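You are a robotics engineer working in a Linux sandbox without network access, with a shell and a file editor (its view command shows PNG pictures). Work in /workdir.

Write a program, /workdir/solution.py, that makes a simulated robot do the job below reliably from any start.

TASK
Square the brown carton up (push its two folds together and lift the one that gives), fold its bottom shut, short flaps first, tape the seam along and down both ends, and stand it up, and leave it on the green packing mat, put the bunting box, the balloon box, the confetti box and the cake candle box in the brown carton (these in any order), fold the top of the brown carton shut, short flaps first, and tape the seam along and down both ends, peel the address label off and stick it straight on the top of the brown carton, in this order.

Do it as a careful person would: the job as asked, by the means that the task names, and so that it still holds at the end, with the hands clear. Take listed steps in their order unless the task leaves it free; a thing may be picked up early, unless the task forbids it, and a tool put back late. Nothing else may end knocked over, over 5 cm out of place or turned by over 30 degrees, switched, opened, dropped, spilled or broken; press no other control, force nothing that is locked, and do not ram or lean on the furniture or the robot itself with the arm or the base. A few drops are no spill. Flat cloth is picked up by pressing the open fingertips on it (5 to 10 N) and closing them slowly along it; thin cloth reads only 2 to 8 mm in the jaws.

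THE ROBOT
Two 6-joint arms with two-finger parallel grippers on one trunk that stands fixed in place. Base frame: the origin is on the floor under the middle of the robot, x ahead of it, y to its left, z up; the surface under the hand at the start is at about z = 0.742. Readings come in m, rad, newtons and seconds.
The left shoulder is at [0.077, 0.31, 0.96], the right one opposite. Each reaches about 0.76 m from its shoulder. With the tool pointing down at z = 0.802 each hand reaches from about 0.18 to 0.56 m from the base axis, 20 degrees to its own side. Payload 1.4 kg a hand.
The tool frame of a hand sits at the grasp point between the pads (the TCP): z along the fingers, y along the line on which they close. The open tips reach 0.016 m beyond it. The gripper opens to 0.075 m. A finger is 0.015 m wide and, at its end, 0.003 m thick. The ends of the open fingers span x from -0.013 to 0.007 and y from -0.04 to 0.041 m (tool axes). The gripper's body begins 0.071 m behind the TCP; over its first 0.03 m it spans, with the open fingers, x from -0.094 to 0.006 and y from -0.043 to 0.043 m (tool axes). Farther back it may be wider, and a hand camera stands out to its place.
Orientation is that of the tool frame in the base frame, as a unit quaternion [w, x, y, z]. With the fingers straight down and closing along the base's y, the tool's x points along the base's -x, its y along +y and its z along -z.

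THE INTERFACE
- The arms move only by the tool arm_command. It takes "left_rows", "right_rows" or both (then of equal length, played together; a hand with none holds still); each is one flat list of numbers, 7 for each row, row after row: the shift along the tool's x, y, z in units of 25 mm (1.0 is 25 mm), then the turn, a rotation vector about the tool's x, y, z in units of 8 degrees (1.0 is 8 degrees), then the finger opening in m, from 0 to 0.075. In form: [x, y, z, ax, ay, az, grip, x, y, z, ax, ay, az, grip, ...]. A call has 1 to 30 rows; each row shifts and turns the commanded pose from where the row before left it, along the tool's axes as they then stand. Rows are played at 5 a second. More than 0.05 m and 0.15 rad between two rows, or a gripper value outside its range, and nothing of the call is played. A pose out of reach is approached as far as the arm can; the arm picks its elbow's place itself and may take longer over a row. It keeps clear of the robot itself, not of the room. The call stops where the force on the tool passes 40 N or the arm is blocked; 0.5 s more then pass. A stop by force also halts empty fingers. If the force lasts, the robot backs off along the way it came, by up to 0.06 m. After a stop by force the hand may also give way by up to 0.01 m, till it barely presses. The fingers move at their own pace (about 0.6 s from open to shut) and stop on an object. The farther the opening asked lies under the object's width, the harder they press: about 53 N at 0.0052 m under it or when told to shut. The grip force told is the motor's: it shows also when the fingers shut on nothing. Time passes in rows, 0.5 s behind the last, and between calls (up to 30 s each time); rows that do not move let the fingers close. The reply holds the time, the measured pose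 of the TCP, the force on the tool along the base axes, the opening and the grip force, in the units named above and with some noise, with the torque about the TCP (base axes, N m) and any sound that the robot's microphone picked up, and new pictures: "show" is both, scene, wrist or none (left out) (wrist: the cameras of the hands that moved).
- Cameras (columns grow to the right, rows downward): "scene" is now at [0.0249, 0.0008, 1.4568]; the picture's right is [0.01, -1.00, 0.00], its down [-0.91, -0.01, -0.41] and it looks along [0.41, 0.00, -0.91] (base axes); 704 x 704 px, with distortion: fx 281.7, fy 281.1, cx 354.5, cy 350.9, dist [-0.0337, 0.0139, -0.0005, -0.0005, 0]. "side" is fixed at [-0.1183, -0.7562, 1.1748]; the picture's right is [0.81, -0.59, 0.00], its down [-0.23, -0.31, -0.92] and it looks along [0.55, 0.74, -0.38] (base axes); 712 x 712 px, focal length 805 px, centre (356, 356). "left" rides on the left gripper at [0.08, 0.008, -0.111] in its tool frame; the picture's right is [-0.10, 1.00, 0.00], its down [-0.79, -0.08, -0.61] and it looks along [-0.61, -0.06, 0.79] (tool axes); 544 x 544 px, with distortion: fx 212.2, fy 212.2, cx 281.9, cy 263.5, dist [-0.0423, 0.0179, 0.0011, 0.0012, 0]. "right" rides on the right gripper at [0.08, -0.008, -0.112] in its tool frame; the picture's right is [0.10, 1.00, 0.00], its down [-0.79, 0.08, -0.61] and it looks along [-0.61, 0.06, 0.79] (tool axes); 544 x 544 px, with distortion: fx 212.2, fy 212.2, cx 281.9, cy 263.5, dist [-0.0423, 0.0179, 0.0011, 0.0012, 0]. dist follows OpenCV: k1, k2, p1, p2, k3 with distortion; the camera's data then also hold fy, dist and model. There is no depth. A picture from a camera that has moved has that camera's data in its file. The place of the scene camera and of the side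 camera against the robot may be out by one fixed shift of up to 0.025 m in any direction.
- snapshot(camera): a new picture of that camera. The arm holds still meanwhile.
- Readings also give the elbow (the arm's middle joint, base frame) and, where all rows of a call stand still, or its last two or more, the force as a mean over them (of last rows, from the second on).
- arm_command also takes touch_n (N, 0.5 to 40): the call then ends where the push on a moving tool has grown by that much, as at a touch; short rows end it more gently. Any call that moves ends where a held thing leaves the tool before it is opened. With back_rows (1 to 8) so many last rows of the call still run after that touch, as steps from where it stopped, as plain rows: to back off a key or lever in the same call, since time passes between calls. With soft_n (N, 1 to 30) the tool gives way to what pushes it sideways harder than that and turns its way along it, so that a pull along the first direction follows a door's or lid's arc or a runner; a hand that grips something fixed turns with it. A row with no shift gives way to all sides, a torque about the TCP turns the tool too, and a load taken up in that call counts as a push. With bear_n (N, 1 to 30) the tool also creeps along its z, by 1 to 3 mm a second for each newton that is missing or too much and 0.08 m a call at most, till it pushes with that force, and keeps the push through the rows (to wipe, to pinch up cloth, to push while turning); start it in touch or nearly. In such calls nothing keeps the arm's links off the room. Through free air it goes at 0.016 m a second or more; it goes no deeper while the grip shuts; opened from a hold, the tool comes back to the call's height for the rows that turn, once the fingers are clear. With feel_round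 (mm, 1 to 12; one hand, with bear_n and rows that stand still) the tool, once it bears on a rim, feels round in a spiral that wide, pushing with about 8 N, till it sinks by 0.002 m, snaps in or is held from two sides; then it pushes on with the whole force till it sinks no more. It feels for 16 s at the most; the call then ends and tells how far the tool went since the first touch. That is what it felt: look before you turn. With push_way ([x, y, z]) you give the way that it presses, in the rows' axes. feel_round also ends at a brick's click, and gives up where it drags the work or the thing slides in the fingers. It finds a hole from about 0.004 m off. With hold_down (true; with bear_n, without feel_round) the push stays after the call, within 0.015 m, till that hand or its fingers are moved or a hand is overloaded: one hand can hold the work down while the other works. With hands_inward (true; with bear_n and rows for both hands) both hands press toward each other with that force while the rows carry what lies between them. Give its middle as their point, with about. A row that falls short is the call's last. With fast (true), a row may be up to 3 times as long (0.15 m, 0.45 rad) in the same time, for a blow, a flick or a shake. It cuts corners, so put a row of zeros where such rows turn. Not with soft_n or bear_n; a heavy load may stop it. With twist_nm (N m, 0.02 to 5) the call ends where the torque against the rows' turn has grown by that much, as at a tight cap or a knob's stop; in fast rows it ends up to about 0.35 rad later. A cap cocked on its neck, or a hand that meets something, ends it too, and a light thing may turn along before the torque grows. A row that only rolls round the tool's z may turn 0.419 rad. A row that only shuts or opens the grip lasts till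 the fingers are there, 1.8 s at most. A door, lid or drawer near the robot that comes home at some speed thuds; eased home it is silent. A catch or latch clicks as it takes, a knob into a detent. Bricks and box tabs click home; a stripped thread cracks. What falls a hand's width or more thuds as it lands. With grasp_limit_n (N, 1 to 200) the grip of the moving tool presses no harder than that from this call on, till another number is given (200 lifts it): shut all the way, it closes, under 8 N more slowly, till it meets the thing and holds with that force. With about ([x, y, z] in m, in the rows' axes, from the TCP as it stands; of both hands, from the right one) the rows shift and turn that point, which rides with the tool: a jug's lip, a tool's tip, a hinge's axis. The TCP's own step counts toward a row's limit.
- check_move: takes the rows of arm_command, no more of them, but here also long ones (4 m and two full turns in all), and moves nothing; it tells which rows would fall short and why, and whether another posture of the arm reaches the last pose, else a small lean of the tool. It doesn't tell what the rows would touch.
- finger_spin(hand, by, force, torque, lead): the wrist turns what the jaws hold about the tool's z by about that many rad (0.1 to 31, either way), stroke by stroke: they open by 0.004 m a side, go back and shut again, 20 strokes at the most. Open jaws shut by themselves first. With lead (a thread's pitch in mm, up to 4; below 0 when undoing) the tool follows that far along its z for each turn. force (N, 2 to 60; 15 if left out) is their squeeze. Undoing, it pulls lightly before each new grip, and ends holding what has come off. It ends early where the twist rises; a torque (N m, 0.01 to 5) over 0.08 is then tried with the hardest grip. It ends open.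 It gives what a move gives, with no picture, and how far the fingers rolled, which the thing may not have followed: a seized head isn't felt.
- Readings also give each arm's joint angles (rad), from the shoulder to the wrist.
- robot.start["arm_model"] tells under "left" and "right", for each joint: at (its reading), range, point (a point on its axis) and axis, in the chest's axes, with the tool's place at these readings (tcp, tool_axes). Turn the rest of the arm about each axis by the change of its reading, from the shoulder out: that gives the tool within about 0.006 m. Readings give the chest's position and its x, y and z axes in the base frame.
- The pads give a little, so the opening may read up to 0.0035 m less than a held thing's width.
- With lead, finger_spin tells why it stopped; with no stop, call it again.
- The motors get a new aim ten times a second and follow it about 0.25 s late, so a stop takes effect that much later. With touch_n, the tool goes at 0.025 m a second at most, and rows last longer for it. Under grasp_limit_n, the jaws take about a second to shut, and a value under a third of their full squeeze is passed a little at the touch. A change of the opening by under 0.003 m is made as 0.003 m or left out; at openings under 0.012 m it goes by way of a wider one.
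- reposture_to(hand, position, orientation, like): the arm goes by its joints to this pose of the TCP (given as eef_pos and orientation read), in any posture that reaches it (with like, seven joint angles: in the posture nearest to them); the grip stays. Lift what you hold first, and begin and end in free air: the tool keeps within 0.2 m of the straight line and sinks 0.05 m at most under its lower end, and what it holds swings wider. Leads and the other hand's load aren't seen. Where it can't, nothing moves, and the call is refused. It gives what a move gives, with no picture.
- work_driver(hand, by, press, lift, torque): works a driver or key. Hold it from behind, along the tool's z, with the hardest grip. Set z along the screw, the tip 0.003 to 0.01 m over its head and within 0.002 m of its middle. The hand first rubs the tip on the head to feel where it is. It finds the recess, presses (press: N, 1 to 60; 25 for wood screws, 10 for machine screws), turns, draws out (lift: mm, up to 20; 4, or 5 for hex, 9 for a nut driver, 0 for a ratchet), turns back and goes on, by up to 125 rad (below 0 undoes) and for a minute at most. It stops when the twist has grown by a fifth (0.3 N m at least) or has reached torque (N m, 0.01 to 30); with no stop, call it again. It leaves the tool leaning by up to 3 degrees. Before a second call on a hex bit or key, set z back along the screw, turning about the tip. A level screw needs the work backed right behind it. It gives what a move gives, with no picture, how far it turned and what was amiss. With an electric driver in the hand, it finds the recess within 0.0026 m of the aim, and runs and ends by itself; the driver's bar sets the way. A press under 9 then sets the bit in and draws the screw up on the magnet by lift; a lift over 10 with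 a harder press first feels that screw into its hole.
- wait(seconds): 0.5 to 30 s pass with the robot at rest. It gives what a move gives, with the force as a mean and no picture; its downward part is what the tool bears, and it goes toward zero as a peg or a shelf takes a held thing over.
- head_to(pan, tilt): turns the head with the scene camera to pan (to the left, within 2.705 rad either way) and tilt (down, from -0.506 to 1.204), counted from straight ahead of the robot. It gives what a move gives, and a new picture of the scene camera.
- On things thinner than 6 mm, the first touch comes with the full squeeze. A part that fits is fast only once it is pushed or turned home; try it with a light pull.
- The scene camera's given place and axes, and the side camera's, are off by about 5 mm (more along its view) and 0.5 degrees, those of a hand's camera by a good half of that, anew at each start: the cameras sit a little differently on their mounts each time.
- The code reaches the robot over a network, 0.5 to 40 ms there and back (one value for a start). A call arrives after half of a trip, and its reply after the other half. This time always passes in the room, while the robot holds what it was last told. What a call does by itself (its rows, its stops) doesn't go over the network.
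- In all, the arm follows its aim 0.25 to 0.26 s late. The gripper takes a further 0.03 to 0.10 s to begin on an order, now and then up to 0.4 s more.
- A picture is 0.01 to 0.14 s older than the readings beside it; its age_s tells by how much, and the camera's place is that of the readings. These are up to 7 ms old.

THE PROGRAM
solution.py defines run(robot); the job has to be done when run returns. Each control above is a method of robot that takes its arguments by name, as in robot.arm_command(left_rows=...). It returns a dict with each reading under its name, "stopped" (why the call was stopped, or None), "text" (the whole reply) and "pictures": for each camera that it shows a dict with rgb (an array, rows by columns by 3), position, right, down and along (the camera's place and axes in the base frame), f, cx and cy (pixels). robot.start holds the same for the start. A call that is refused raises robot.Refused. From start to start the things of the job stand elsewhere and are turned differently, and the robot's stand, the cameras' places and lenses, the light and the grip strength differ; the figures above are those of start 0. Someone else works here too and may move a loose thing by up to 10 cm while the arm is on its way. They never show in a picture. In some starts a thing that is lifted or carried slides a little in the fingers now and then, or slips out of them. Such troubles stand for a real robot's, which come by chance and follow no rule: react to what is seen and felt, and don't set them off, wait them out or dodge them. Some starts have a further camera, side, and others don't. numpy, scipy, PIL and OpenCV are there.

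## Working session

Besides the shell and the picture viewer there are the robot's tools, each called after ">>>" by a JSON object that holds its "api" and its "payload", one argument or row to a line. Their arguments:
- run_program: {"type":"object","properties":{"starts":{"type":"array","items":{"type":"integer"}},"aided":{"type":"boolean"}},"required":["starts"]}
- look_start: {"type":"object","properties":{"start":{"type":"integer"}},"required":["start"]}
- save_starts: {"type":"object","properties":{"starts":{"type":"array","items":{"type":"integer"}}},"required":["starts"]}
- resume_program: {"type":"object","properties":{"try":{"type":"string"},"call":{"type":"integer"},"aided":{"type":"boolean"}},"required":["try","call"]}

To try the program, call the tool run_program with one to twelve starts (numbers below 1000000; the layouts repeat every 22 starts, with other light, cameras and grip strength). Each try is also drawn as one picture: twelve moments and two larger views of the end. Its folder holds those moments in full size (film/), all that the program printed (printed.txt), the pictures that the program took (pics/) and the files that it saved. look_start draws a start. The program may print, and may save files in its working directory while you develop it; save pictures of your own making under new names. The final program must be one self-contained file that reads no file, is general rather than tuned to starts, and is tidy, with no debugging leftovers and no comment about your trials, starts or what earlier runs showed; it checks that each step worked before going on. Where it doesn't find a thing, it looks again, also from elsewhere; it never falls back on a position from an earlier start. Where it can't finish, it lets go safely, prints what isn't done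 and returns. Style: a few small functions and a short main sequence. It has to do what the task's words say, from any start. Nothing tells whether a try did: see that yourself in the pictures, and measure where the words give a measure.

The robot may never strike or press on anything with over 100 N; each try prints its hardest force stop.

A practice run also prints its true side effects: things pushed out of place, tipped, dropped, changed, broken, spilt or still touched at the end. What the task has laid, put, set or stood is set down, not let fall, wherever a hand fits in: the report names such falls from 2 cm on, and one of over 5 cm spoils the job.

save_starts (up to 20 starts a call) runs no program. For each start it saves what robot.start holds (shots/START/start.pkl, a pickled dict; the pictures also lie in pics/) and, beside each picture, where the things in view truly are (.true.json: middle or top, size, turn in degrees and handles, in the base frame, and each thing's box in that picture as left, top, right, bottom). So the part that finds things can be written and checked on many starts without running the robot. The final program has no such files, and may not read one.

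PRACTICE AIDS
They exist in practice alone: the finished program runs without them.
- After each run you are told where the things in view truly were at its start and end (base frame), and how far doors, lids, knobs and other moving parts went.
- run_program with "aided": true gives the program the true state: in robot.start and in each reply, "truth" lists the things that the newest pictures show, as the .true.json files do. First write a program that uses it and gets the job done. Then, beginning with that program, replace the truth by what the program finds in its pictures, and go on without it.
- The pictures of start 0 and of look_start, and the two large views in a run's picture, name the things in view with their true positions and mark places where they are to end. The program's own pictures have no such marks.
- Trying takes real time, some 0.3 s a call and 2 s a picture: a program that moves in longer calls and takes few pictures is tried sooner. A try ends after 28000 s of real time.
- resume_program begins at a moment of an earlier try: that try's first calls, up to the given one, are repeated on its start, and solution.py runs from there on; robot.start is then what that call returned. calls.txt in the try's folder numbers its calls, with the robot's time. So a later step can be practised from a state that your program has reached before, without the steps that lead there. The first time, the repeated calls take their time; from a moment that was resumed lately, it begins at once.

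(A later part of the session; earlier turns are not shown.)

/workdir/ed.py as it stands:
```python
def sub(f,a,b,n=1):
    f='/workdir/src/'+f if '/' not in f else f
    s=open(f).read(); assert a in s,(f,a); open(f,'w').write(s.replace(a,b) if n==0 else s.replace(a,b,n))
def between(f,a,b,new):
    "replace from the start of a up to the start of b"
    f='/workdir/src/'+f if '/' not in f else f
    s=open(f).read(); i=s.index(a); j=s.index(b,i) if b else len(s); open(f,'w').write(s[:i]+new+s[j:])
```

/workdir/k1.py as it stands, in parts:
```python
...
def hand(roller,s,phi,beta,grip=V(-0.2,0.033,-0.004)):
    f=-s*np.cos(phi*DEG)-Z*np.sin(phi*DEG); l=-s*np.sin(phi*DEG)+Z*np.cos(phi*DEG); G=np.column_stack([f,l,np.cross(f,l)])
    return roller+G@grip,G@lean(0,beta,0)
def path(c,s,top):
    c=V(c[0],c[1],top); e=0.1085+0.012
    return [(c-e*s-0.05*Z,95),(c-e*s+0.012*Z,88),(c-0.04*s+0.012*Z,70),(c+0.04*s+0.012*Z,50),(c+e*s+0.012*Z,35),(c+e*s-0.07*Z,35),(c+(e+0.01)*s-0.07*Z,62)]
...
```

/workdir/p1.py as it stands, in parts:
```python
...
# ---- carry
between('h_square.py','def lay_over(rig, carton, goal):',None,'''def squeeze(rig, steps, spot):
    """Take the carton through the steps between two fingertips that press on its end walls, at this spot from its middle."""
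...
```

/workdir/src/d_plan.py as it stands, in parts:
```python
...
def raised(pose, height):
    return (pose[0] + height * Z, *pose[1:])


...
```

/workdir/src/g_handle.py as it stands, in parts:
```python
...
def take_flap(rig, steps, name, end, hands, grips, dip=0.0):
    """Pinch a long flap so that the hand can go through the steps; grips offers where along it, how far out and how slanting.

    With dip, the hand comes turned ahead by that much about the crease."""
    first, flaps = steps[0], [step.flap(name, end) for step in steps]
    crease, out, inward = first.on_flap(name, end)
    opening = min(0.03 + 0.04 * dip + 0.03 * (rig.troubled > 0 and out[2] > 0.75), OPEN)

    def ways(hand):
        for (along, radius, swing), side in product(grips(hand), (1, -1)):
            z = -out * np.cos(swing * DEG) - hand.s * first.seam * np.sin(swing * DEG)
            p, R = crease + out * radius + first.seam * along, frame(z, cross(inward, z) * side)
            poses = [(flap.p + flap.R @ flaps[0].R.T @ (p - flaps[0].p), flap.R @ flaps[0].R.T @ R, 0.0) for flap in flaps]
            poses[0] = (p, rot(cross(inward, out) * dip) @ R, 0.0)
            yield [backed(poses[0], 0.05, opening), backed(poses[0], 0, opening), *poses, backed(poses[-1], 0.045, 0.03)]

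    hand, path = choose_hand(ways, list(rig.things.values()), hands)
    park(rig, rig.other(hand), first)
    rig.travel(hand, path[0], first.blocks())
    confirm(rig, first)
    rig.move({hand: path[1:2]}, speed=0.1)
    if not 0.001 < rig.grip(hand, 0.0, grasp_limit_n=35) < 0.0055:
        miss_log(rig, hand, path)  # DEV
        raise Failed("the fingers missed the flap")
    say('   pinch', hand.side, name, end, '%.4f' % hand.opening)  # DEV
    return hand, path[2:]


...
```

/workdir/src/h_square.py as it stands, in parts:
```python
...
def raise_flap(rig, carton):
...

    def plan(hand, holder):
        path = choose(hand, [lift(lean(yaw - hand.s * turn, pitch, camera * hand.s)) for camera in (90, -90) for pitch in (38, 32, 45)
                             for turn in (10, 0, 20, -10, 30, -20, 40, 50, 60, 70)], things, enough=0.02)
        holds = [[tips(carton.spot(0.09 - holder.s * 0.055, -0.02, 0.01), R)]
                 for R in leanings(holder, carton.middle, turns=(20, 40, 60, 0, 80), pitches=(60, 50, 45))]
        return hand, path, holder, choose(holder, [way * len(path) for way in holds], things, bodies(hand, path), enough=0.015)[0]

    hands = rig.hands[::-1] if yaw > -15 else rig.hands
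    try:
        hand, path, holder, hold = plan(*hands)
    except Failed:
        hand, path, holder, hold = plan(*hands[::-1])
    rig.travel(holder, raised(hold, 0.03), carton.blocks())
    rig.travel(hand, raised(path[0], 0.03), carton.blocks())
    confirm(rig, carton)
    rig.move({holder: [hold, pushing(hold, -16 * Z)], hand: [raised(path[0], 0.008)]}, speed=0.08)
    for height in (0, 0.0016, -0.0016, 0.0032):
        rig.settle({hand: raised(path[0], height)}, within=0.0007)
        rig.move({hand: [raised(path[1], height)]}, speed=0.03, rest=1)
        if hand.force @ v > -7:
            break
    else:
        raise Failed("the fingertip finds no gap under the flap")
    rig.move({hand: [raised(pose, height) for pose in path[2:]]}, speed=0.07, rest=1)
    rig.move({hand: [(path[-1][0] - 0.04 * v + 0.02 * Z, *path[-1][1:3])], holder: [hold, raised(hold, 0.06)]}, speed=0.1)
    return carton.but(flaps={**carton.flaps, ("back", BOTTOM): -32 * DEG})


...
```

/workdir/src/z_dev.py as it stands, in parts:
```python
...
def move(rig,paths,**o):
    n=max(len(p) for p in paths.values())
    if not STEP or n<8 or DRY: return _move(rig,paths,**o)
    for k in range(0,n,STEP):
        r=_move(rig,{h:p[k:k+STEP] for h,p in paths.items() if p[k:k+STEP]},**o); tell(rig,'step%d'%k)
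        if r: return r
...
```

```bash
cd /workdir && cat src/c_move.py src/d_plan.py
```

```text
# ---------------------------------------------------------------- moving

class Hand:
    """One arm: its last commanded pose, and what is known of how its readings differ from the truth."""

    def __init__(self, side, reply):
        self.side, self.s = side, SIDE[side]
        self.read(reply)
        self.aim, self.grip, self.trim, self.astray = self.reading, OPEN, np.zeros(3), False
        self.hold()
        self.error, self.doubt = ERROR_MEAN.copy(), np.diag(ERROR_SPREAD**2)

    def hold(self, load=np.zeros((0, 4)), weight=0.0, centre=0 * Z, source=None):
        """Note what the hand holds: balls that fill it, its weight and its centre of gravity (tool axes), and where it took it."""
        self.load, self.weight, self.centre, self.source = load, weight, centre, source

    def read(self, reply):
        w, x, y, z = reply[self.side + "_orientation"]
        self.reading = np.array(reply[self.side + "_eef_pos"]), Rotation.from_quat([x, y, z, w]).as_matrix()
        self.force = np.array(reply.get(self.side + "_mean force", reply[self.side + "_contact_force"]))
        self.torque, self.opening = np.array(reply[self.side + "_wrist_torque"]), reply[self.side + "_opening"]
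        self.squeeze = reply[self.side + "_finger_force"]

    def offset(self, pose, terms=16):
        return error_terms(self.side, *pose)[:, :terms] @ self.error[:terms]

    def to_true(self, pose):
        e = self.offset(pose)
        return pose[0] + e[:3], rot(e[3:]) @ pose[1]

    def to_reading(self, pose):
        guess = pose
        for _ in range(2):
            e = self.offset(guess)
            guess = pose[0] - e[:3], rot(-e[3:]) @ pose[1]
        return guess

    def learn(self, H, seen, noise):
        """Take in one measure of the errors, unless it is far from all that is known; tells whether it did."""
        news, weight = seen - H @ self.error, np.linalg.inv(H @ self.doubt @ H.T + noise)
        say('   chi %.1f' % (news @ weight @ news))  # DEV
        if news @ weight @ news > 40:
            return False
        gain = self.doubt @ H.T @ weight
        self.error, self.doubt = self.error + gain @ news, self.doubt - gain @ H @ self.doubt
        return True

    def room(self, pose):
        return joints_for(self.side, *self.to_reading(pose))[1]

    def body(self, pose):
        """Balls that fill the arm, the hand and what it holds."""
        held = np.column_stack([pose[0] + self.load[:, :3] @ pose[1].T, self.load[:, 3]])
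        return np.vstack([balls(self.side, pose[:2], pose[2] if len(pose) > 2 else self.grip), held])

    @property
    def pose(self):
        return self.to_true(self.reading)

    def command(self, pose):
        """What to aim at so that the hand comes to this pose while it exerts the pose's force there."""
        p, R = self.to_reading(pose[:2])
        wrench = self.weight * np.r_[Z, cross(R @ self.centre, Z)]
        if len(pose) > 3:
            wrench += np.r_[pose[3], cross(R[:, 2] * TIP, pose[3])] if len(pose[3]) == 3 else pose[3]
        if wrench.any():
            q = joints_for(self.side, p, R)[0]
            _, _, P, A = chain(self.side, q)
            p, R = chain(self.side, q + (GIVE + FLEX) * (cross(A, p - P) @ wrench[:3] + A @ wrench[3:]))[:2]
        return p + self.trim, R


class Rig:
    """The robot, with absolute moves in the frame in which the head camera sees the mat."""

    def __init__(self, robot):
        self.robot, self.reply = robot, robot.start
        self.left, self.right = self.hands = [Hand(side, robot.start) for side in SIDE]
        self.mat = self.head_error = self.drawings = self.carton = self.gun_home = None
        self.things, self.stowed, self.heard, self.strips = {}, {}, set(), {BOTTOM: 0, TOP: 0}
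        self.troubled, self.peels, self.whole_strip = 0, 0, False

    def call(self, name, **args):
        try:
            self.reply = getattr(self.robot, name)(**args)
        except self.robot.Refused as refusal:
            raise Failed(f"the robot refused a call ({refusal})") from refusal
        self.heard.update(re.findall(r"\w+", " ".join(re.findall(r"heard:(.*)", self.reply.get("text", "")))))
        for hand in self.hands:
            if hand.side + "_eef_pos" in self.reply:
                hand.read(self.reply)
        return self.reply

    def play(self, tracks, **options):
        """Play one (pose as read, opening) a row for each hand."""
        length = max(len(track) for track in tracks.values())
        tracks = {hand: track + track[-1:] * (length - len(track)) for hand, track in tracks.items()}
        for first in range(0, length, 30):
            parts, args = {hand: track[first:first + 30] for hand, track in tracks.items()}, {}
            for hand, part in parts.items():
                (p, R), rows = hand.aim, []
                for (p1, R1), grip in part:
                    rows += [*(R.T @ (p1 - p) / 0.025), *(rotvec(R.T @ R1) / (8 * DEG)), grip]
                    p, R = p1, R1
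                args[hand.side + "_rows"] = [float(v) for v in rows]
            reply = self.call("arm_command", **args, **options)
            short = re.search(r"row (\d+):.*short by ([\d.]+) m and ([\d.]+) rad", reply["text"])
            for hand, part in parts.items():
                poses, hand.grip = [hand.aim] + [pose for pose, _ in part], part[-1][1]
                hand.aim, hand.astray = poses[-1], hand.astray or bool(short)
                if short:
                    a, b = poses[int(short[1]) - 1:][:2]
                    missed = (float(short[2]) + 0.14 * float(short[3])) * (f"{hand.side} hand out of reach" in reply["text"])
                    hand.aim = between(a, b, max(0.0, 1 - missed / (gap(a, b) + 1e-9)))
            if reply["stopped"]:
                for hand in self.hands:
                    hand.aim, hand.astray = hand.reading, True
                raise Failed("a move was stopped")
            if short and max(gap(hand.aim, track[-1][0]) for hand, track in tracks.items()) > 0.015:
                raise Failed("a move fell short")

    def move(self, paths, speed=0.2, turn=0.7, rest=0, **options):
        """Lead each hand through its waypoints (position, axes[, opening]), in step with the other."""
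        legs = max(len(path) for path in paths.values())
        tracks = {hand: [] for hand in paths}
        last = {hand: (hand.aim, hand.grip) for hand in paths}
        for leg in range(legs):
            ends = {hand: (hand.command(path[leg]), path[leg][2] if len(path[leg]) > 2 else last[hand][1])
                    if leg < len(path) else last[hand] for hand, path in paths.items()}
            rows = max(rows_needed(last[hand][0], ends[hand][0], speed, turn) for hand in paths)
            for hand in paths:
                tracks[hand] += [(within_reach(hand.side, between(last[hand][0], ends[hand][0], (n + 1) / rows)), ends[hand][1])
                                 for n in range(rows)]
            last = ends
        self.play({hand: track + track[-1:] * rest for hand, track in tracks.items()}, **options)

    def swing(self, goals, **options):
        """Bring each hand to its pose by turning all joints evenly."""
        tracks = {}
        for hand, goal in goals.items():
            if hand.room(goal[:2]) < 0:
                raise Failed(f"a pose of the {hand.side} hand is out of reach")
            hand.trim = np.zeros(3)
            grip = goal[2] if len(goal) > 2 else hand.grip
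            tracks[hand] = [(pose, grip) for pose in sweep(hand.side, hand.aim, hand.command(goal))]
        self.play(tracks, **options)

    def travel(self, hand, goal, blocks=()):
        """Bring a hand to a pose, round the things, these blocks and the other hand."""
        other = self.other(hand)
        vias = route(hand, goal, [*self.things.values(), *blocks], other.body(other.pose))
        hand.trim = np.zeros(3)
        aims = [hand.aim] + [hand.command(pose) for pose in [*vias, goal]]
        self.play({hand: [(pose, goal[2]) for a, b in zip(aims, aims[1:]) for pose in sweep(hand.side, a, b)]})

    def reset(self, hand, pose):
        """Send a hand to a pose by its joints, so that its aim is known again after a stop."""
        hand.trim = np.zeros(3)
        p, R = hand.command(pose)
        self.call("reposture_to", hand=hand.side, position=p.tolist(), orientation=np.roll(Rotation.from_matrix(R).as_quat(), 1).tolist())
        hand.aim, hand.astray = (p, R), False

    def other(self, hand):
        return self.right if hand is self.left else self.left

    def settle(self, poses, within=0.001, speed=0.1):
        """Go to poses in free air, and take out what the soft joints leave of the way."""
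        for _ in range(4):
            self.move({hand: [pose] for hand, pose in poses.items()}, speed=speed, rest=1)
            misses = {hand: pose[0] - hand.pose[0] for hand, pose in poses.items()}
            if max(np.linalg.norm(miss) for miss in misses.values()) < within:
                break
            for hand, miss in misses.items():
                hand.trim = np.clip(hand.trim + 0.9 * miss, -0.04, 0.04)

    def grip(self, hand, opening, **options):
        self.play({hand: [(hand.aim, opening)] * 2}, **options)
        return hand.opening

    def look(self, hand):
        """A picture of the hand's camera, placed by the mat where that shows; the arm's errors are learnt from it."""
        raw, pivot = Camera(self.call("snapshot", camera=hand.side)["pictures"][hand.side]), hand.reading[0]
        H = error_terms(hand.side, *hand.reading)
        slack = np.r_[[0.0008] * 3, [0.3 * DEG] * 3]
        spread = np.sqrt(np.diag(H @ hand.doubt @ H.T) + slack**2)
        known = H @ hand.error
        cam = raw.moved(known, pivot)
        fit = fit_to_mat(cam, self.mat, pivot + known[:3], 3 * spread, rough=spread[3:].max() > DEG)
        if fit is None or not hand.learn(H, known + fit[0], fit[1] + np.diag(slack**2)):
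            return cam
        return cam.moved(fit[0], pivot + known[:3])


def gap(a, b):
    return np.linalg.norm(a[0] - b[0]) + 0.1 * np.linalg.norm(a[1] - b[1])


def within_reach(side, pose):
    """The pose itself, or one close to it where it lies just beyond the arm's limits."""
    q, room = joints_for(side, *pose)
    nearest = pose if room >= 0 else chain(side, np.clip(q, LOW, HIGH))[:2]
    if gap(nearest, pose) > 0.025:
        raise Failed(f"a move of the {side} hand is out of reach")
    room < 0 and say('   projected %.4f' % gap(nearest, pose))  # DEV
    return nearest


def sweep(side, a, b, pace=1.0):
    """Poses from a to b with all joints turning evenly, each within one row's reach of the last."""
    q0, q1 = joints_for(side, *a)[0], joints_for(side, *b)[0]
    poses = [chain(side, q0 + (q1 - q0) * t)[:2] for t in np.linspace(0, 1, 9)]
    rows = int(np.ceil(8 / pace * max(max(np.linalg.norm(b[0] - a[0]) / 0.042, np.linalg.norm(rotvec(a[1].T @ b[1])) / 0.135)
                                      for a, b in zip(poses, poses[1:])) + 1e-6))
    return [chain(side, q0 + (q1 - q0) * (n + 1) / rows)[:2] for n in range(rows)]


def rows_needed(a, b, speed, turn):
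    return int(max(1, np.ceil(np.linalg.norm(b[0] - a[0]) / (0.2 * speed) - 0.02),
                   np.ceil(np.linalg.norm(rotvec(a[1].T @ b[1])) / (0.2 * turn) - 0.02)))


def parked(hand):
    return V(0.2, 0.5 * hand.s, 0.99), rot(hand.s * 0.5 * Z) @ DOWN


def calibrate(rig):
    """Show each hand's camera the mat from several postures."""
    views = [(-0.07, 0.17, 0.17, -10, 25, 0), (-0.09, 0.10, 0.14, -75, 25, 20), (-0.12, 0.03, 0.13, -20, 5, -25),
             (-0.11, 0.14, 0.14, 50, 25, 25), (-0.02, 0.20, 0.15, -70, 20, -25), (-0.08, 0.12, 0.2, -30, 40, 0)]
    for hand in rig.hands:
        for x, y, z, yaw, pitch, roll in views:
            R = rot(hand.s * yaw * DEG * Z) @ rot(-pitch * DEG * Y) @ rot(hand.s * roll * DEG * X) @ DOWN
            p = rig.mat + V(x, hand.s * y, z)
            while hand.room((p, R)) < 0.1 and p[0] > 0.25:
                p = p - 0.02 * X
            if hand.room((p, R)) > 0.05:
                rig.swing({hand: (p, R)})
                rig.look(hand)
        rig.swing({hand: parked(hand)})
    common = np.mean([hand.error[10:12] for hand in rig.hands], 0)
    rig.mat[:2] -= common
    for hand in rig.hands:
        hand.error[10:12] -= common


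# ---------------------------------------------------------------- choosing poses

def level(yaw):
    return V(np.cos(yaw), np.sin(yaw), 0)


def bearing(d):
    return np.arctan2(d[1], d[0])


def lean(yaw, pitch, camera=0):
    """Tool axes: fingers toward yaw and pitch below level; the camera under them (0), left (90) or right (-90)."""
    z, left = level(yaw * DEG) * np.cos(pitch * DEG) - Z * np.sin(pitch * DEG), level((yaw + 90) * DEG)
    return frame(z, cross(left, z) * np.cos(camera * DEG) + left * np.sin(camera * DEG))


def tips(p, R, opening=0.0):
    """The pose that has the middle of the fingertips at p."""
    return p - R[:, 2] * TIP, R, opening


def low_tip(p, R, opening):
    """The pose that has the lower finger's tip at p."""
    return tips(p + R[:, 1] * np.sign(R[2, 1]) * (opening / 2 + 0.0015), R, opening)


def apart(a, b):
    return (np.linalg.norm(a[:, None, :3] - b[None, :, :3], axis=2) - a[:, None, 3] - b[None, :, 3]).min()


def room_at(hand, pose, blocks, other=None):
    """The room that a pose leaves to the joints' limits and to the things around (m, roughly); about -1 where the robot won't aim."""
    room = joints_for(hand.side, *pose[:2])[1]
    if room < 0.03:
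        return room - 1
    body = hand.body(pose)
    own = min(0.15 * room, PLINTH.clearance(body), 1.0 if other is None else apart(body, other))
    if own < 0.035 or len(pose) > 3:
        aim = hand.command(pose)
        aimed = balls(hand.side, aim)
        spare = min(0.15 * joints_for(hand.side, *aim)[1], PLINTH.clearance(aimed))
        if spare < 0.001:
            return spare - 1
        own = min(own, spare + 0.005, 1.0 if other is None else apart(aimed, other) + 0.005)
    return min(own, TABLE.clearance(body[10:]) + 0.004, *[block.clearance(body) for block in blocks])


def margin(hand, path, blocks=(), other=None, floor=-1.0):
    least = 1.0
    for n, pose in enumerate(path):
        least = min(least, room_at(hand, pose, blocks, None if other is None else other[min(n, len(other) - 1)]))
        if least < floor:
            break
    return least


def overhead(hand, x=0.36, y=0.42):
    return V(x, y * hand.s, 1.2), lean(-20 * hand.s, 25), 0.0


def route(hand, goal, blocks, other):
    """The poses by which to swing to the goal so that the way is short and keeps clear."""
    nodes, grip = [hand.pose, goal[:2]], goal[2]
    for p, R in nodes[:2]:
        back, out = -0.05 * R[:, 2], 0.08 * hand.s * Y
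        nodes += [(p + step, R) for step in (0.05 * Z, 0.12 * Z, 0.2 * Z, back, back + 0.08 * Z, out + 0.08 * Z, out + 0.16 * Z)]
    nodes += [parked(hand), (V(0.33, 0.3 * hand.s, 1.06), lean(0, 55)), (V(0.3, 0.45 * hand.s, 0.98), lean(0, 55)),
              overhead(hand)[:2], overhead(hand, 0.44, 0.08)[:2]]
    nodes = nodes[:2] + [node for node in nodes[2:] if hand.room(node) > 0.05]
    ends = min(room_at(hand, (*nodes[0], hand.grip), blocks, other), room_at(hand, goal, blocks, other), 0.003)
    queue, done = [(0.0, 0, (0,), True)], set()
    while queue:
        cost, last, way, checked = heapq.heappop(queue)
        if last in done:
            continue
        if not checked:
            rooms = np.array([room_at(hand, (*pose, grip), blocks, other) for pose in sweep(hand.side, nodes[way[-2]], nodes[last], 0.6)])
            if rooms.min() > ends - 0.006:
                heapq.heappush(queue, (cost + (np.maximum(0, 0.03 - rooms) ** 2).sum() * 4000, last, way, True))
        elif last == 1:
            return [nodes[n] for n in way[1:-1]]
        else:
            done.add(last)
            for n in set(range(len(nodes))) - done:
                heapq.heappush(queue, (cost + 0.3 + 5 * gap(nodes[last], nodes[n]), n, way + (n,), False))
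    raise Failed(f"the {hand.side} hand finds no free way")


def choose(hand, options, blocks=(), other=None, enough=0.025):
    """The first of these paths that leaves enough room, or else the one that leaves most."""
    best, most = None, -np.inf
    for path in options:
        room = margin(hand, path, blocks, other, most)
        if room > most:
            best, most = path, room
        if most >= enough:
            break
    best and most<0.004 and say('   choose', hand.side, '%.3f' % most, best[0][1][:, 2], best[0][1][:, 0], why(hand,best,blocks,other) if most<0.015 else '')  # DEV
    if most < -0.01:
        raise Failed(f"there is no room for the {hand.side} hand")
    return best


def all_but(rig, name):
    return [thing for key, thing in rig.things.items() if key != name]


def bodies(hand, path):
    return [hand.body(pose) for pose in path]


def leanings(hand, p, pitches=(60, 50, 70, 40), turns=(0, 20, -20, 40, -40)):
    """Easy tool axes for touching the point p from above."""
    ahead = bearing(p - shoulder(hand.side)) / DEG
    return [lean(ahead - hand.s * turn, pitch) for turn in turns for pitch in pitches]


def raised(pose, height):
    return (pose[0] + height * Z, *pose[1:])


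def pushing(pose, force):
    return (*pose[:3], force)


def backed(pose, distance, opening=None):
    return pose[0] - pose[1][:, 2] * distance, pose[1], pose[2] if opening is None else opening


def leaving(pose):
    """Where open fingers go to get off a thing: up, or back where one of them lies under it."""
    return raised(pose, 0.06) if abs(pose[1][2, 1]) < 0.3 else backed(pose, 0.06)


def dragging(spot, step, R, force):
    """The path by which the fingertips press on this spot and draw it on by step."""
    press = tips(spot, R, 0.016)
    end = (press[0] + step, *press[1:])
    return [raised(press, 0.04), press, pushing(press, -force * Z), pushing(end, force * (0.42 * unit(step) - Z)), end, raised(end, 0.04)]


def choose_hand(ways, blocks, hands, enough=0.025):
    """The hand, and the path of those that ways offers for it, that leave most room."""
    offers = []
    for hand in hands:
        with contextlib.suppress(Failed):
            path = choose(hand, ways(hand), blocks, enough=enough)
            offers.append((min(margin(hand, path, blocks), enough) - 0.01 * gap(hand.pose, path[0]), hand, path))
    if not offers:
        raise Failed("neither hand has room")
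    return max(offers, key=lambda offer: offer[0])[1:]


def park(rig, hand, carton):
    """Bring the hand out of the head camera's way."""
    if gap(hand.pose, parked(hand)) > 0.03:
        try:
            rig.travel(hand, (*parked(hand), hand.grip), carton.blocks())
        except Failed:
            hand.astray = True
    if hand.astray:
        rig.reset(hand, parked(hand))


def set_down(rig, hand, pose, blocks):
    """Bring what the hand holds down to this pose, let go of it and rise."""
    rig.travel(hand, (*raised(pose, 0.06)[:2], 0.0), blocks)
    rig.settle({hand: raised(pose, 0.06)[:2]}, within=0.002)
    rig.move({hand: [raised(pose, 0.006)[:2]]}, speed=0.07)
    hand.hold()
    rig.move({hand: [pose[:2]]}, speed=0.04, rest=1)
    rig.grip(hand, pose[2])
    rig.move({hand: [leaving(pose)]}, speed=0.1)


def retreat(rig, hand, opening, blocks):
    """Stop pressing, and go back or up till the hand is clear of these blocks."""
    pose, hand.trim = (*hand.pose, opening), np.zeros(3)
    rig.move({hand: [pose]}, speed=0.05, rest=2)
    for _ in range(3):
        pose = max(backed(pose, 0.05), raised(pose, 0.06), raised(backed(pose, 0.03), 0.03), key=lambda pose: room_at(hand, pose, blocks))
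        rig.move({hand: [pose]}, speed=0.06)
        if min(block.clearance(hand.body(pose)) for block in blocks) > 0.02:
            break


def withdraw(rig, carton):
    """Get both hands out of whatever went wrong, an empty one first: what one still holds goes back to where it lay."""
    carton = carton.sprung()
    full = [hand for hand in rig.hands if hand.source is not None and hand.opening > 0.012 and hand.squeeze > 4]
    for hands in ([hand for hand in rig.hands if hand not in full], full):
        for hand in hands:
            if hand not in full:
                hand.hold()
            with contextlib.suppress(Failed):
                if gap(hand.pose, parked(hand)) > 0.03:
                    retreat(rig, hand, 0.0 if hand in full else min(OPEN, hand.opening + 0.015), carton.blocks())
            with contextlib.suppress(Failed):
                if hand in full:
                    set_down(rig, hand, hand.source, carton.blocks())
        for hand in hands:
            with contextlib.suppress(Failed):
                park(rig, hand, carton)
```

```bash
cd /workdir && for s in 74 75; do grep -n -B8 -A6 "meet the other" runs/108_start$s/log.txt | cut -c1-260; done; sed -n 120,145p runs/108_start75/log.txt | cut -c1-240; cat /tmp/ridge.txt
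```

```text
31-   wrist balloon box 0.94 best 0.94 at 0 open 0.075 [-1. -1.  0.]
32-   refind balloon box False (np.float64(0.8124099636942551), array([ 0.422, -0.303,  0.758]))
33-[78] C [0.535, 0.115, 0.744] y-100.0 t0
34-     guess d [4 0 0] yaw 0.2 skew 0.0 flaps [0] | fit d [4 0 0] yaw 0.0 skew 0.0 flaps [0] misfit 0.001
35-== cp 03 call 78
36-== cp 04 call 78
37-> raise_flap
38-   confirm 0.003
39:   [85] text: right hand out of reach, approached as far as the arm can: row 10 (row 10: the arm would meet the other arm; short by 0.003 m and 0.0 rad)
40:   [86] text: right hand out of reach, approached as far as the arm can: row 3 (row 3: the arm would meet the other arm; short by 0.01 m and 0.017 rad)
41-PRINT a move fell short: looking again
42-!! trouble a move fell short ['square_up', 'g', 'raise_flap', 'move', 'move', 'play', 'play']
43:   [90] text: right hand out of reach, approached as far as the arm can: row 3 (row 3: the arm would meet the other arm; short by 0.004 m and 0.0 rad)
44-[96] C [0.535, 0.114, 0.744] y-100.0 t0
45-     guess d [4 1 0] yaw -0.1 skew 0.0 flaps [37] | fit d [4 1 0] yaw 0.0 skew 0.0 flaps [0] misfit 0.001
46-== cp 05 call 96
47-> shift
48-   confirm 0.001
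49-   pinch left back -1 0.0030
   confirm 0.005
[306] squeezed L [0.384 0.043 0.91 ] [-6. 18.  1.] R [ 0.442 -0.186  0.904] [  6. -17.  -0.] C [0.389, -0.078, 0.87] y-75.0 t90 bB=90 fB=90 fT=2 lB=90 lwall=87 rB=90 rwall=87
[309] hanging L [0.416 0.091 0.963] [-2. 16. -1.] R [ 0.414 -0.145  0.963] [  1. -16.  -1.] C [0.376, -0.028, 0.962] y-88.0 t135 bB=90 bT=1 fB=90 fT=2 lB=90 lwall=87 rB=90 rwall=87
[312] down L [0.528 0.09  0.879] [-2. 15.  0.] R [ 0.531 -0.143  0.881] [ -1. -15.   0.] C [0.5, -0.027, 0.909] y-88.0 t173 bB=90 bT=3 fB=90 fT=1 lwall=87 rB=90 rwall=87
[317] C [0.521, -0.027, 0.897] y-91.0 t180
     guess d [-14   1   0] yaw 0.7 skew 0.0 flaps [2] | fit d [-1  1  0] yaw 0.0 skew 0.0 flaps [0] misfit 0.008
== cp 18 call 317
> upend
   confirm 0.007
   MISS left opening 0.0074 squeeze 36.4 want [0.412 0.006 0.899] is [0.415 0.007 0.909] z [ 0.616 -0.714 -0.332] force [-0.01  0.41  0.52]
[324] miss L [0.415 0.007 0.909] [-0.  0.  1.] R [ 0.202 -0.5    0.991] [ 0. -0. -0.] C [0.539, -0.029, 0.899] y-96.0 t178 bT=1 fB=90 fT=-4 lB=90 lT=1 lwall=87 rwall=87
PRINT the fingers missed the flap: looking again
!! trouble the fingers missed the flap ['stand_up', 'g', 'upend', 'take_flap']
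[329] C [0.532, -0.027, 0.897] y-96.0 t180
     guess d [-12   1   0] yaw 4.8 skew 0.0 flaps [1] | fit d [0 1 0] yaw -0.0 skew 0.0 flaps [0] misfit 0.004
== cp 19 call 329
> upend
   confirm 0.003
   MISS left opening 0.0076 squeeze 37.6 want [0.427 0.015 0.9  ] is [0.429 0.015 0.908] z [ 0.554 -0.764 -0.332] force [-0.27  0.45  0.81]
[336] miss L [0.429 0.015 0.908] [-0.  0.  1.] R [ 0.201 -0.5    0.991] [ 0. -0.  0.] C [0.548, -0.033, 0.898] y-102.0 t179 bT=1 fB=90 fT=-5 lB=90 lT=2 lwall=87 rwall=87
PRINT the fingers missed the flap: looking again
!! trouble the fingers missed the flap ['stand_up', 'g', 'upend', 'take_flap']
[341] C [0.544, -0.032, 0.897] y-101.0 t180
     guess d [-12   6   0] yaw 5.8 skew 0.0 flaps [-2] | fit d [1 1 0] yaw 0.0 skew 0.0 flaps [0] misfit 0.005
== cp 20 call 341
> upend
```

```bash
cd /workdir && cat src/a_geom.py | sed -n 60,230p
```

```text
    """The tool axes with the fingers along z and the camera's side toward x."""
    z = unit(z)
    x = unit(x - z * (x @ z))
    return np.column_stack([x, cross(z, x), z])


def between(a, b, t):
    return a[0] + (b[0] - a[0]) * t, a[1] @ rot(rotvec(a[1].T @ b[1]) * t)


# ---------------------------------------------------------------- arm kinematics

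LOW = V(-2.583, -1.536, 0.035, -1.536, 0.035, -2.059)
HIGH = V(2.583, 2.059, 3.054, 1.536, 3.107, 2.059)
UPPER, FORE, REACH = 0.264, np.hypot(0.245, 0.06), 0.511
GIVE = 1 / V(340, 380, 300, 13.8, 14.2, 10.8)
FLEX = V(0.001, 0.001, 0.001, 0.011, 0.007, 0.007)
CAMERA = V(0.08, 0, -0.111)


def shoulder(side):
    return V(0.06, 0.3 * SIDE[side], 0.96)


def joints_for(side, p, R):
    """The six joint angles for a tool pose, and the room left to the nearest limit."""
    w = p - 0.1662 * R[:, 2] - 0.044 * R[:, 0] - shoulder(side)
    yaw = np.arctan2(w[1], w[0])
    A = rot(-yaw * Z) @ R
    swing, pitch = np.arcsin(np.clip(A[1, 2], -1, 1)), np.arctan2(-A[2, 2], A[0, 2])
    B = rot(-swing * Z) @ rot(-pitch * Y) @ A
    r, z = np.hypot(w[0], w[1]) - 0.02 - 0.074 * np.cos(pitch), w[2] + 0.074 * np.sin(pitch)
    spare = REACH - np.hypot(r, z)
    r, z, d = V(r, z, np.hypot(r, z)) * min(1, REACH / np.hypot(r, z))
    lift = np.arctan2(r, z) - np.arccos(np.clip((UPPER**2 + d * d - FORE**2) / (2 * UPPER * d), -1, 1))
    fore = np.arctan2(UPPER * np.cos(lift) - z, r - UPPER * np.sin(lift)) + np.arctan2(0.06, 0.245)
    q = V(yaw, lift, fore - lift + np.pi / 2, pitch - fore, swing + np.pi / 2, np.arctan2(B[2, 1], B[1, 1]))
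    return q, min((q - LOW).min(), (HIGH - q).min(), spare * 8)


def chain(side, q):
    """The tool's pose for six joint angles, with a point on each joint's axis and the axes."""
    links = [(Z, 0, 0.02 * X), (Y, 0, UPPER * Z), (Y, np.pi / 2, V(0.245, 0, 0.06)),
             (Y, 0, 0.074 * X), (Z, np.pi / 2, 0 * X), (X, 0, 0 * X)]
    p, R, points, axes = shoulder(side), np.eye(3), [], []
    for angle, (axis, zero, link) in zip(q, links):
        points.append(p)
        axes.append(R @ axis)
        R = R @ rot(axis * (angle - zero))
        p = p + R @ link
    R = R @ rot(Y * np.pi / 2)
    return p + R @ V(0.044, 0, 0.1662), R, np.array(points), np.array(axes)


def error_terms(side, p, R):
    """How joint offsets, sag, the arm's seat and the camera's seat each shift and turn the tool."""
    _, _, P, A = chain(side, joints_for(side, p, R)[0])
    J = np.vstack([cross(A, p - P).T, A.T])
    masses = [((P[1] + P[2]) / 2, 1.0, 1), ((P[2] + P[3]) / 2, 0.9, 2), (P[4], 0.5, 3), (P[4] + R[:, 2] * 0.06, 0.8, 5)]
    load = [sum(cross(c - P[i], -9.8 * m * Z) @ A[i] for c, m, k in masses if k >= i) for i in range(6)]
    seat, lens = np.eye(6), np.kron(np.eye(2), R)
    seat[:3, 3:] = cross(np.eye(3), p - P[0]).T
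    lens[:3, 3:] = cross(R.T, -R @ CAMERA).T
    return np.hstack([J, (J * load)[:, 1:5], seat, lens])


ERROR_MEAN = np.r_[np.zeros(6), 0.001, 0.0, 0.011, 0.007, np.zeros(12)]
ERROR_SPREAD = np.r_[0.015, 0.015, 0.02, 0.03, 0.03, 0.03, 0.001, 0.001, 0.004, 0.006,
                     0.012, 0.012, 0.004, 0.01, 0.01, 0.012, [0.002] * 3, [0.005] * 3]


# ---------------------------------------------------------------- the room that an arm takes

FINGER = np.array([(0, 0.002, 0.013, 0.004), (-0.004, 0.003, 0, 0.007), (0, 0.005, -0.02, 0.007), (-0.025, 0.005, -0.02, 0.007),
                   (-0.002, 0.008, -0.04, 0.009), (-0.045, 0.008, -0.04, 0.009), (-0.002, 0.015, -0.057, 0.009),
                   (-0.045, 0.015, -0.057, 0.009), (-0.087, 0.015, -0.057, 0.009)])
PALM = np.array([(x, y, -0.074, 0.013) for x in (-0.005, -0.045, -0.085) for y in (-0.031, 0, 0.031)]
                + [(-0.044, 0, z, 0.031) for z in (-0.1, -0.13, -0.165)]
                + [(0.015, 0, -0.122, 0.008), (0.045, 0, -0.122, 0.008), (0.087, 0, -0.12, 0.019)])


def balls(side, pose, opening=0.0):
    """Balls (x, y, z, radius) that fill the hand and the arm; the first two are the fingertips."""
    p, R = pose
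    fingers = np.stack([(FINGER + [0, opening / 2, 0, 0]) * [1, s, 1, 1] for s in (1, -1)], 1).reshape(-1, 4)
    hand = np.vstack([fingers, PALM])
    _, _, P, A = chain(side, joints_for(side, p, R)[0])
    arm = [(*(P[4] + A[4] * 0.06), 0.04), (*(P[4] + (P[3] - P[4]) * 0.6), 0.036), (*P[3], 0.045), (*P[2], 0.05)]
    bend = P[2] + cross(unit(P[3] - P[2]), A[2]) * 0.06
    arm += [(*(bend + (P[3] - bend) * t), 0.036) for t in (0.1, 0.3, 0.5, 0.7, 0.85)]
    return np.vstack([np.column_stack([p + hand[:, :3] @ R.T, hand[:, 3]]), arm])


CORNERS = np.array(list(product((-1.0, 1.0), repeat=3)))


class Block:
    """A box in the room: its middle, its axes and its half sizes."""

    def __init__(self, p, R, half):
        self.p, self.R, self.half = np.asarray(p, float), R, np.asarray(half, float)

    def points(self, shares):
        return self.p + (shares * self.half) @ self.R.T

    def clearance(self, balls):
        d = abs((balls[:, :3] - self.p) @ self.R) - self.half
        return (np.linalg.norm(np.maximum(d, 0), axis=1) + np.minimum(d.max(1), 0) - balls[:, 3]).min()


PLINTH = Block(V(0.04, 0, 0.816), np.eye(3), V(0.12, 0.45, 0.05))
TABLE = Block(V(0.6, 0, 0.64), np.eye(3), V(0.5, 1, 0.1))
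```

```bash
cd /workdir && sed -n 145,156p runs/108_start75/log.txt | cut -c1-240; grep -n "^3[12][0-9] \|^3[34][0-9] " runs/108_start75/trace.txt | grep -v snapshot | cut -c1-200; grep -h "pinch" runs/108_*/log.txt | awk '{print $NF}' | sort | uniq -c; sed -n 79,90p runs/108_start74/trace.txt; sed -n 1,60p runs/108_start75/log.txt | grep -n -i "reach\|troub\|choose" | cut -c1-220;  cat /tmp/ridge.txt
```

```text
> upend
   confirm 0.004
   pinch left front 1 0.0029
[351] C [0.546, 0.002, 0.794] y-90.0 t90
     guess d [-4  0  0] yaw -0.3 skew 0.0 flaps [0, -1, 2, -3] | fit d [4 0 0] yaw 0.0 skew 0.0 flaps [0, 0, 0, 0] misfit 0.007
== cp 21 call 351
== cp 22 call 351
> spread
   confirm 0.006
   pinch left back 1 0.0029
[360] spread L [0.361 0.047 0.891] [ 0.  5. 11.] R [ 0.586 -0.028  0.909] [-4.  1.  2.] C [0.549, 0.004, 0.794] y-89.0 t90 bB=90 bT=-33 fT=-42 lT=1 lwall=87 rwall=87
[369] C [0.55, 0.003, 0.794] y-89.0 t90
310:310 591s lay_over/squeeze/along rows19 | L tip [534  77 872] f [-2 15  0] o 0.0000 | R tip [ 536 -129  875] f [ -1 -15   0] o 0.0000 
313:313 593s stand_up/lay_over/squeeze rows8 | L tip [537 112 867] f [1 0 0] o 0.0000 | R tip [ 538 -168  869] f [-1  0  1] o 0.0000 
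314:314 597s park/travel rows15 | L tip [200 501 973] f [1 1 0] o 0.0000 
315:315 600s park/travel rows13 | R tip [ 202 -501  974] f [ 1 -2  0] o 0.0000 
318:318 608s upend/take_flap/travel rows19 | L tip [389  32 908] f [-1  0  0] o 0.0482 
320:320 609s stand_up/upend/take_flap rows3 | L tip [420  -3 892] f [-2  1  1] o 0.0482 
321:321 612s upend/take_flap/grip rows2 | L tip [426  -4 904] f [0 0 1] o 0.0074 
325:325 613s withdraw/retreat rows4 | L tip [425  -3 903] f [ 0  0 -1] o 0.0223 
326:326 614s withdraw/retreat rows5 | L tip [425  -2 964] f [ 0 -1  0] o 0.0223 
327:327 619s withdraw/park/travel rows18 | L tip [199 501 971] f [0 0 0] o 0.0223 
330:330 627s upend/take_flap/travel rows18 | L tip [406  42 910] f [0 1 2] o 0.0473 
332:332 628s stand_up/upend/take_flap rows3 | L tip [433   4 892] f [-2  1  1] o 0.0473 
333:333 630s upend/take_flap/grip rows2 | L tip [439   3 903] f [0 0 1] o 0.0076 
337:337 631s withdraw/retreat rows3 | L tip [438   5 902] f [ 0  0 -1] o 0.0225 
338:338 633s withdraw/retreat rows5 | L tip [439   4 962] f [ 0  0 -1] o 0.0225 
339:339 637s withdraw/park/travel rows18 | L tip [198 500 971] f [-1  0  0] o 0.0225 
342:342 646s upend/take_flap/travel rows25 | L tip [432  53 906] f [-1  1  1] o 0.0484 
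344:344 648s stand_up/upend/take_flap rows3 | L tip [449   8 893] f [-1  0  0] o 0.0484 
345:345 650s upend/take_flap/grip rows2 | L tip [457   5 916] f [0 0 1] o 0.0029 
346:346 657s stand_up/upend/lead rows30 | L tip [546  22 896] f [1 0 2] o 0.0029 
347:347 658s upend/lead/grip rows2 | L tip [546  22 895] f [1 0 1] o 0.0299 
348:348 659s stand_up/upend/lead rows3 | L tip [545  60 915] f [ 0  0 -1] o 0.0299 
349:349 664s park/travel rows19 | L tip [200 502 972] f [0 1 0] o 0.0299 
      3 0.0026
     22 0.0027
      5 0.0028
     61 0.0029
      4 0.0030
79 130s square_up/raise_flap/travel rows19 | L tip [509  86 784] f [1 0 0] o 0.0073 
80 135s square_up/raise_flap/travel rows22 | R tip [411  55 807] f [ 0 -2  0] o 0.0751 
81 0s raise_flap/confirm/head_view snapshot scene 
82 137s square_up/raise_flap rows5 | L tip [510  86 754] f [-1  1 23] o 0.0000 | R tip [412  56 786] f [0 0 1] o 0.0751 
83 138s square_up/raise_flap/settle rows2 | R tip [412  55 779] f [0 0 0] o 0.0751 
84 139s square_up/raise_flap rows4 | R tip [425  51 778] f [-3  1  0] o 0.0751 
85 142s square_up/raise_flap rows11 | R tip [470  43 841] f [-4 -1 -5] o 0.0751 
86 143s square_up/raise_flap rows6 | L tip [511  83 759] f [0 2 4] o 0.0000 | R tip [444  50 862] f [ 0  1 -1] o 0.0751 
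87 144s withdraw/retreat rows3 | L tip [511  82 760] f [-2  0  0] o 0.0151 
88 146s withdraw/retreat rows5 | L tip [511  82 816] f [2 0 0] o 0.0151 
89 147s withdraw/retreat rows3 | R tip [442  47 861] f [1 1 0] o 0.0751 
90 148s withdraw/retreat rows5 | R tip [430  50 885] f [ 1  1 -2] o 0.0751 
```

```bash
cd /workdir && python3 - <<'E'
from ed import sub
sub('g_handle.py',"grasp_limit_n=35) < 0.0055:","grasp_limit_n=35) < 0.0055 + 0.008 * dip:")
sub('h_square.py','''    hands = rig.hands[::-1] if yaw > -15 else rig.hands
''','''    def advances(share, height):
        rig.move({hand: [raised(between(*path[:2], share), height)]}, speed=0.03, rest=1)
        return hand.force @ v > -7

    hands = rig.hands[::-1] if yaw > -15 else rig.hands
''')
sub('h_square.py','''        rig.move({hand: [raised(path[1], height)]}, speed=0.03, rest=1)
        if hand.force @ v > -7:
            break
''','''        if advances(0.75, height) and advances(1, height):
            break
''')
E
sleep 200; cat /tmp/ridge.txt
```

```text
(no output)
```

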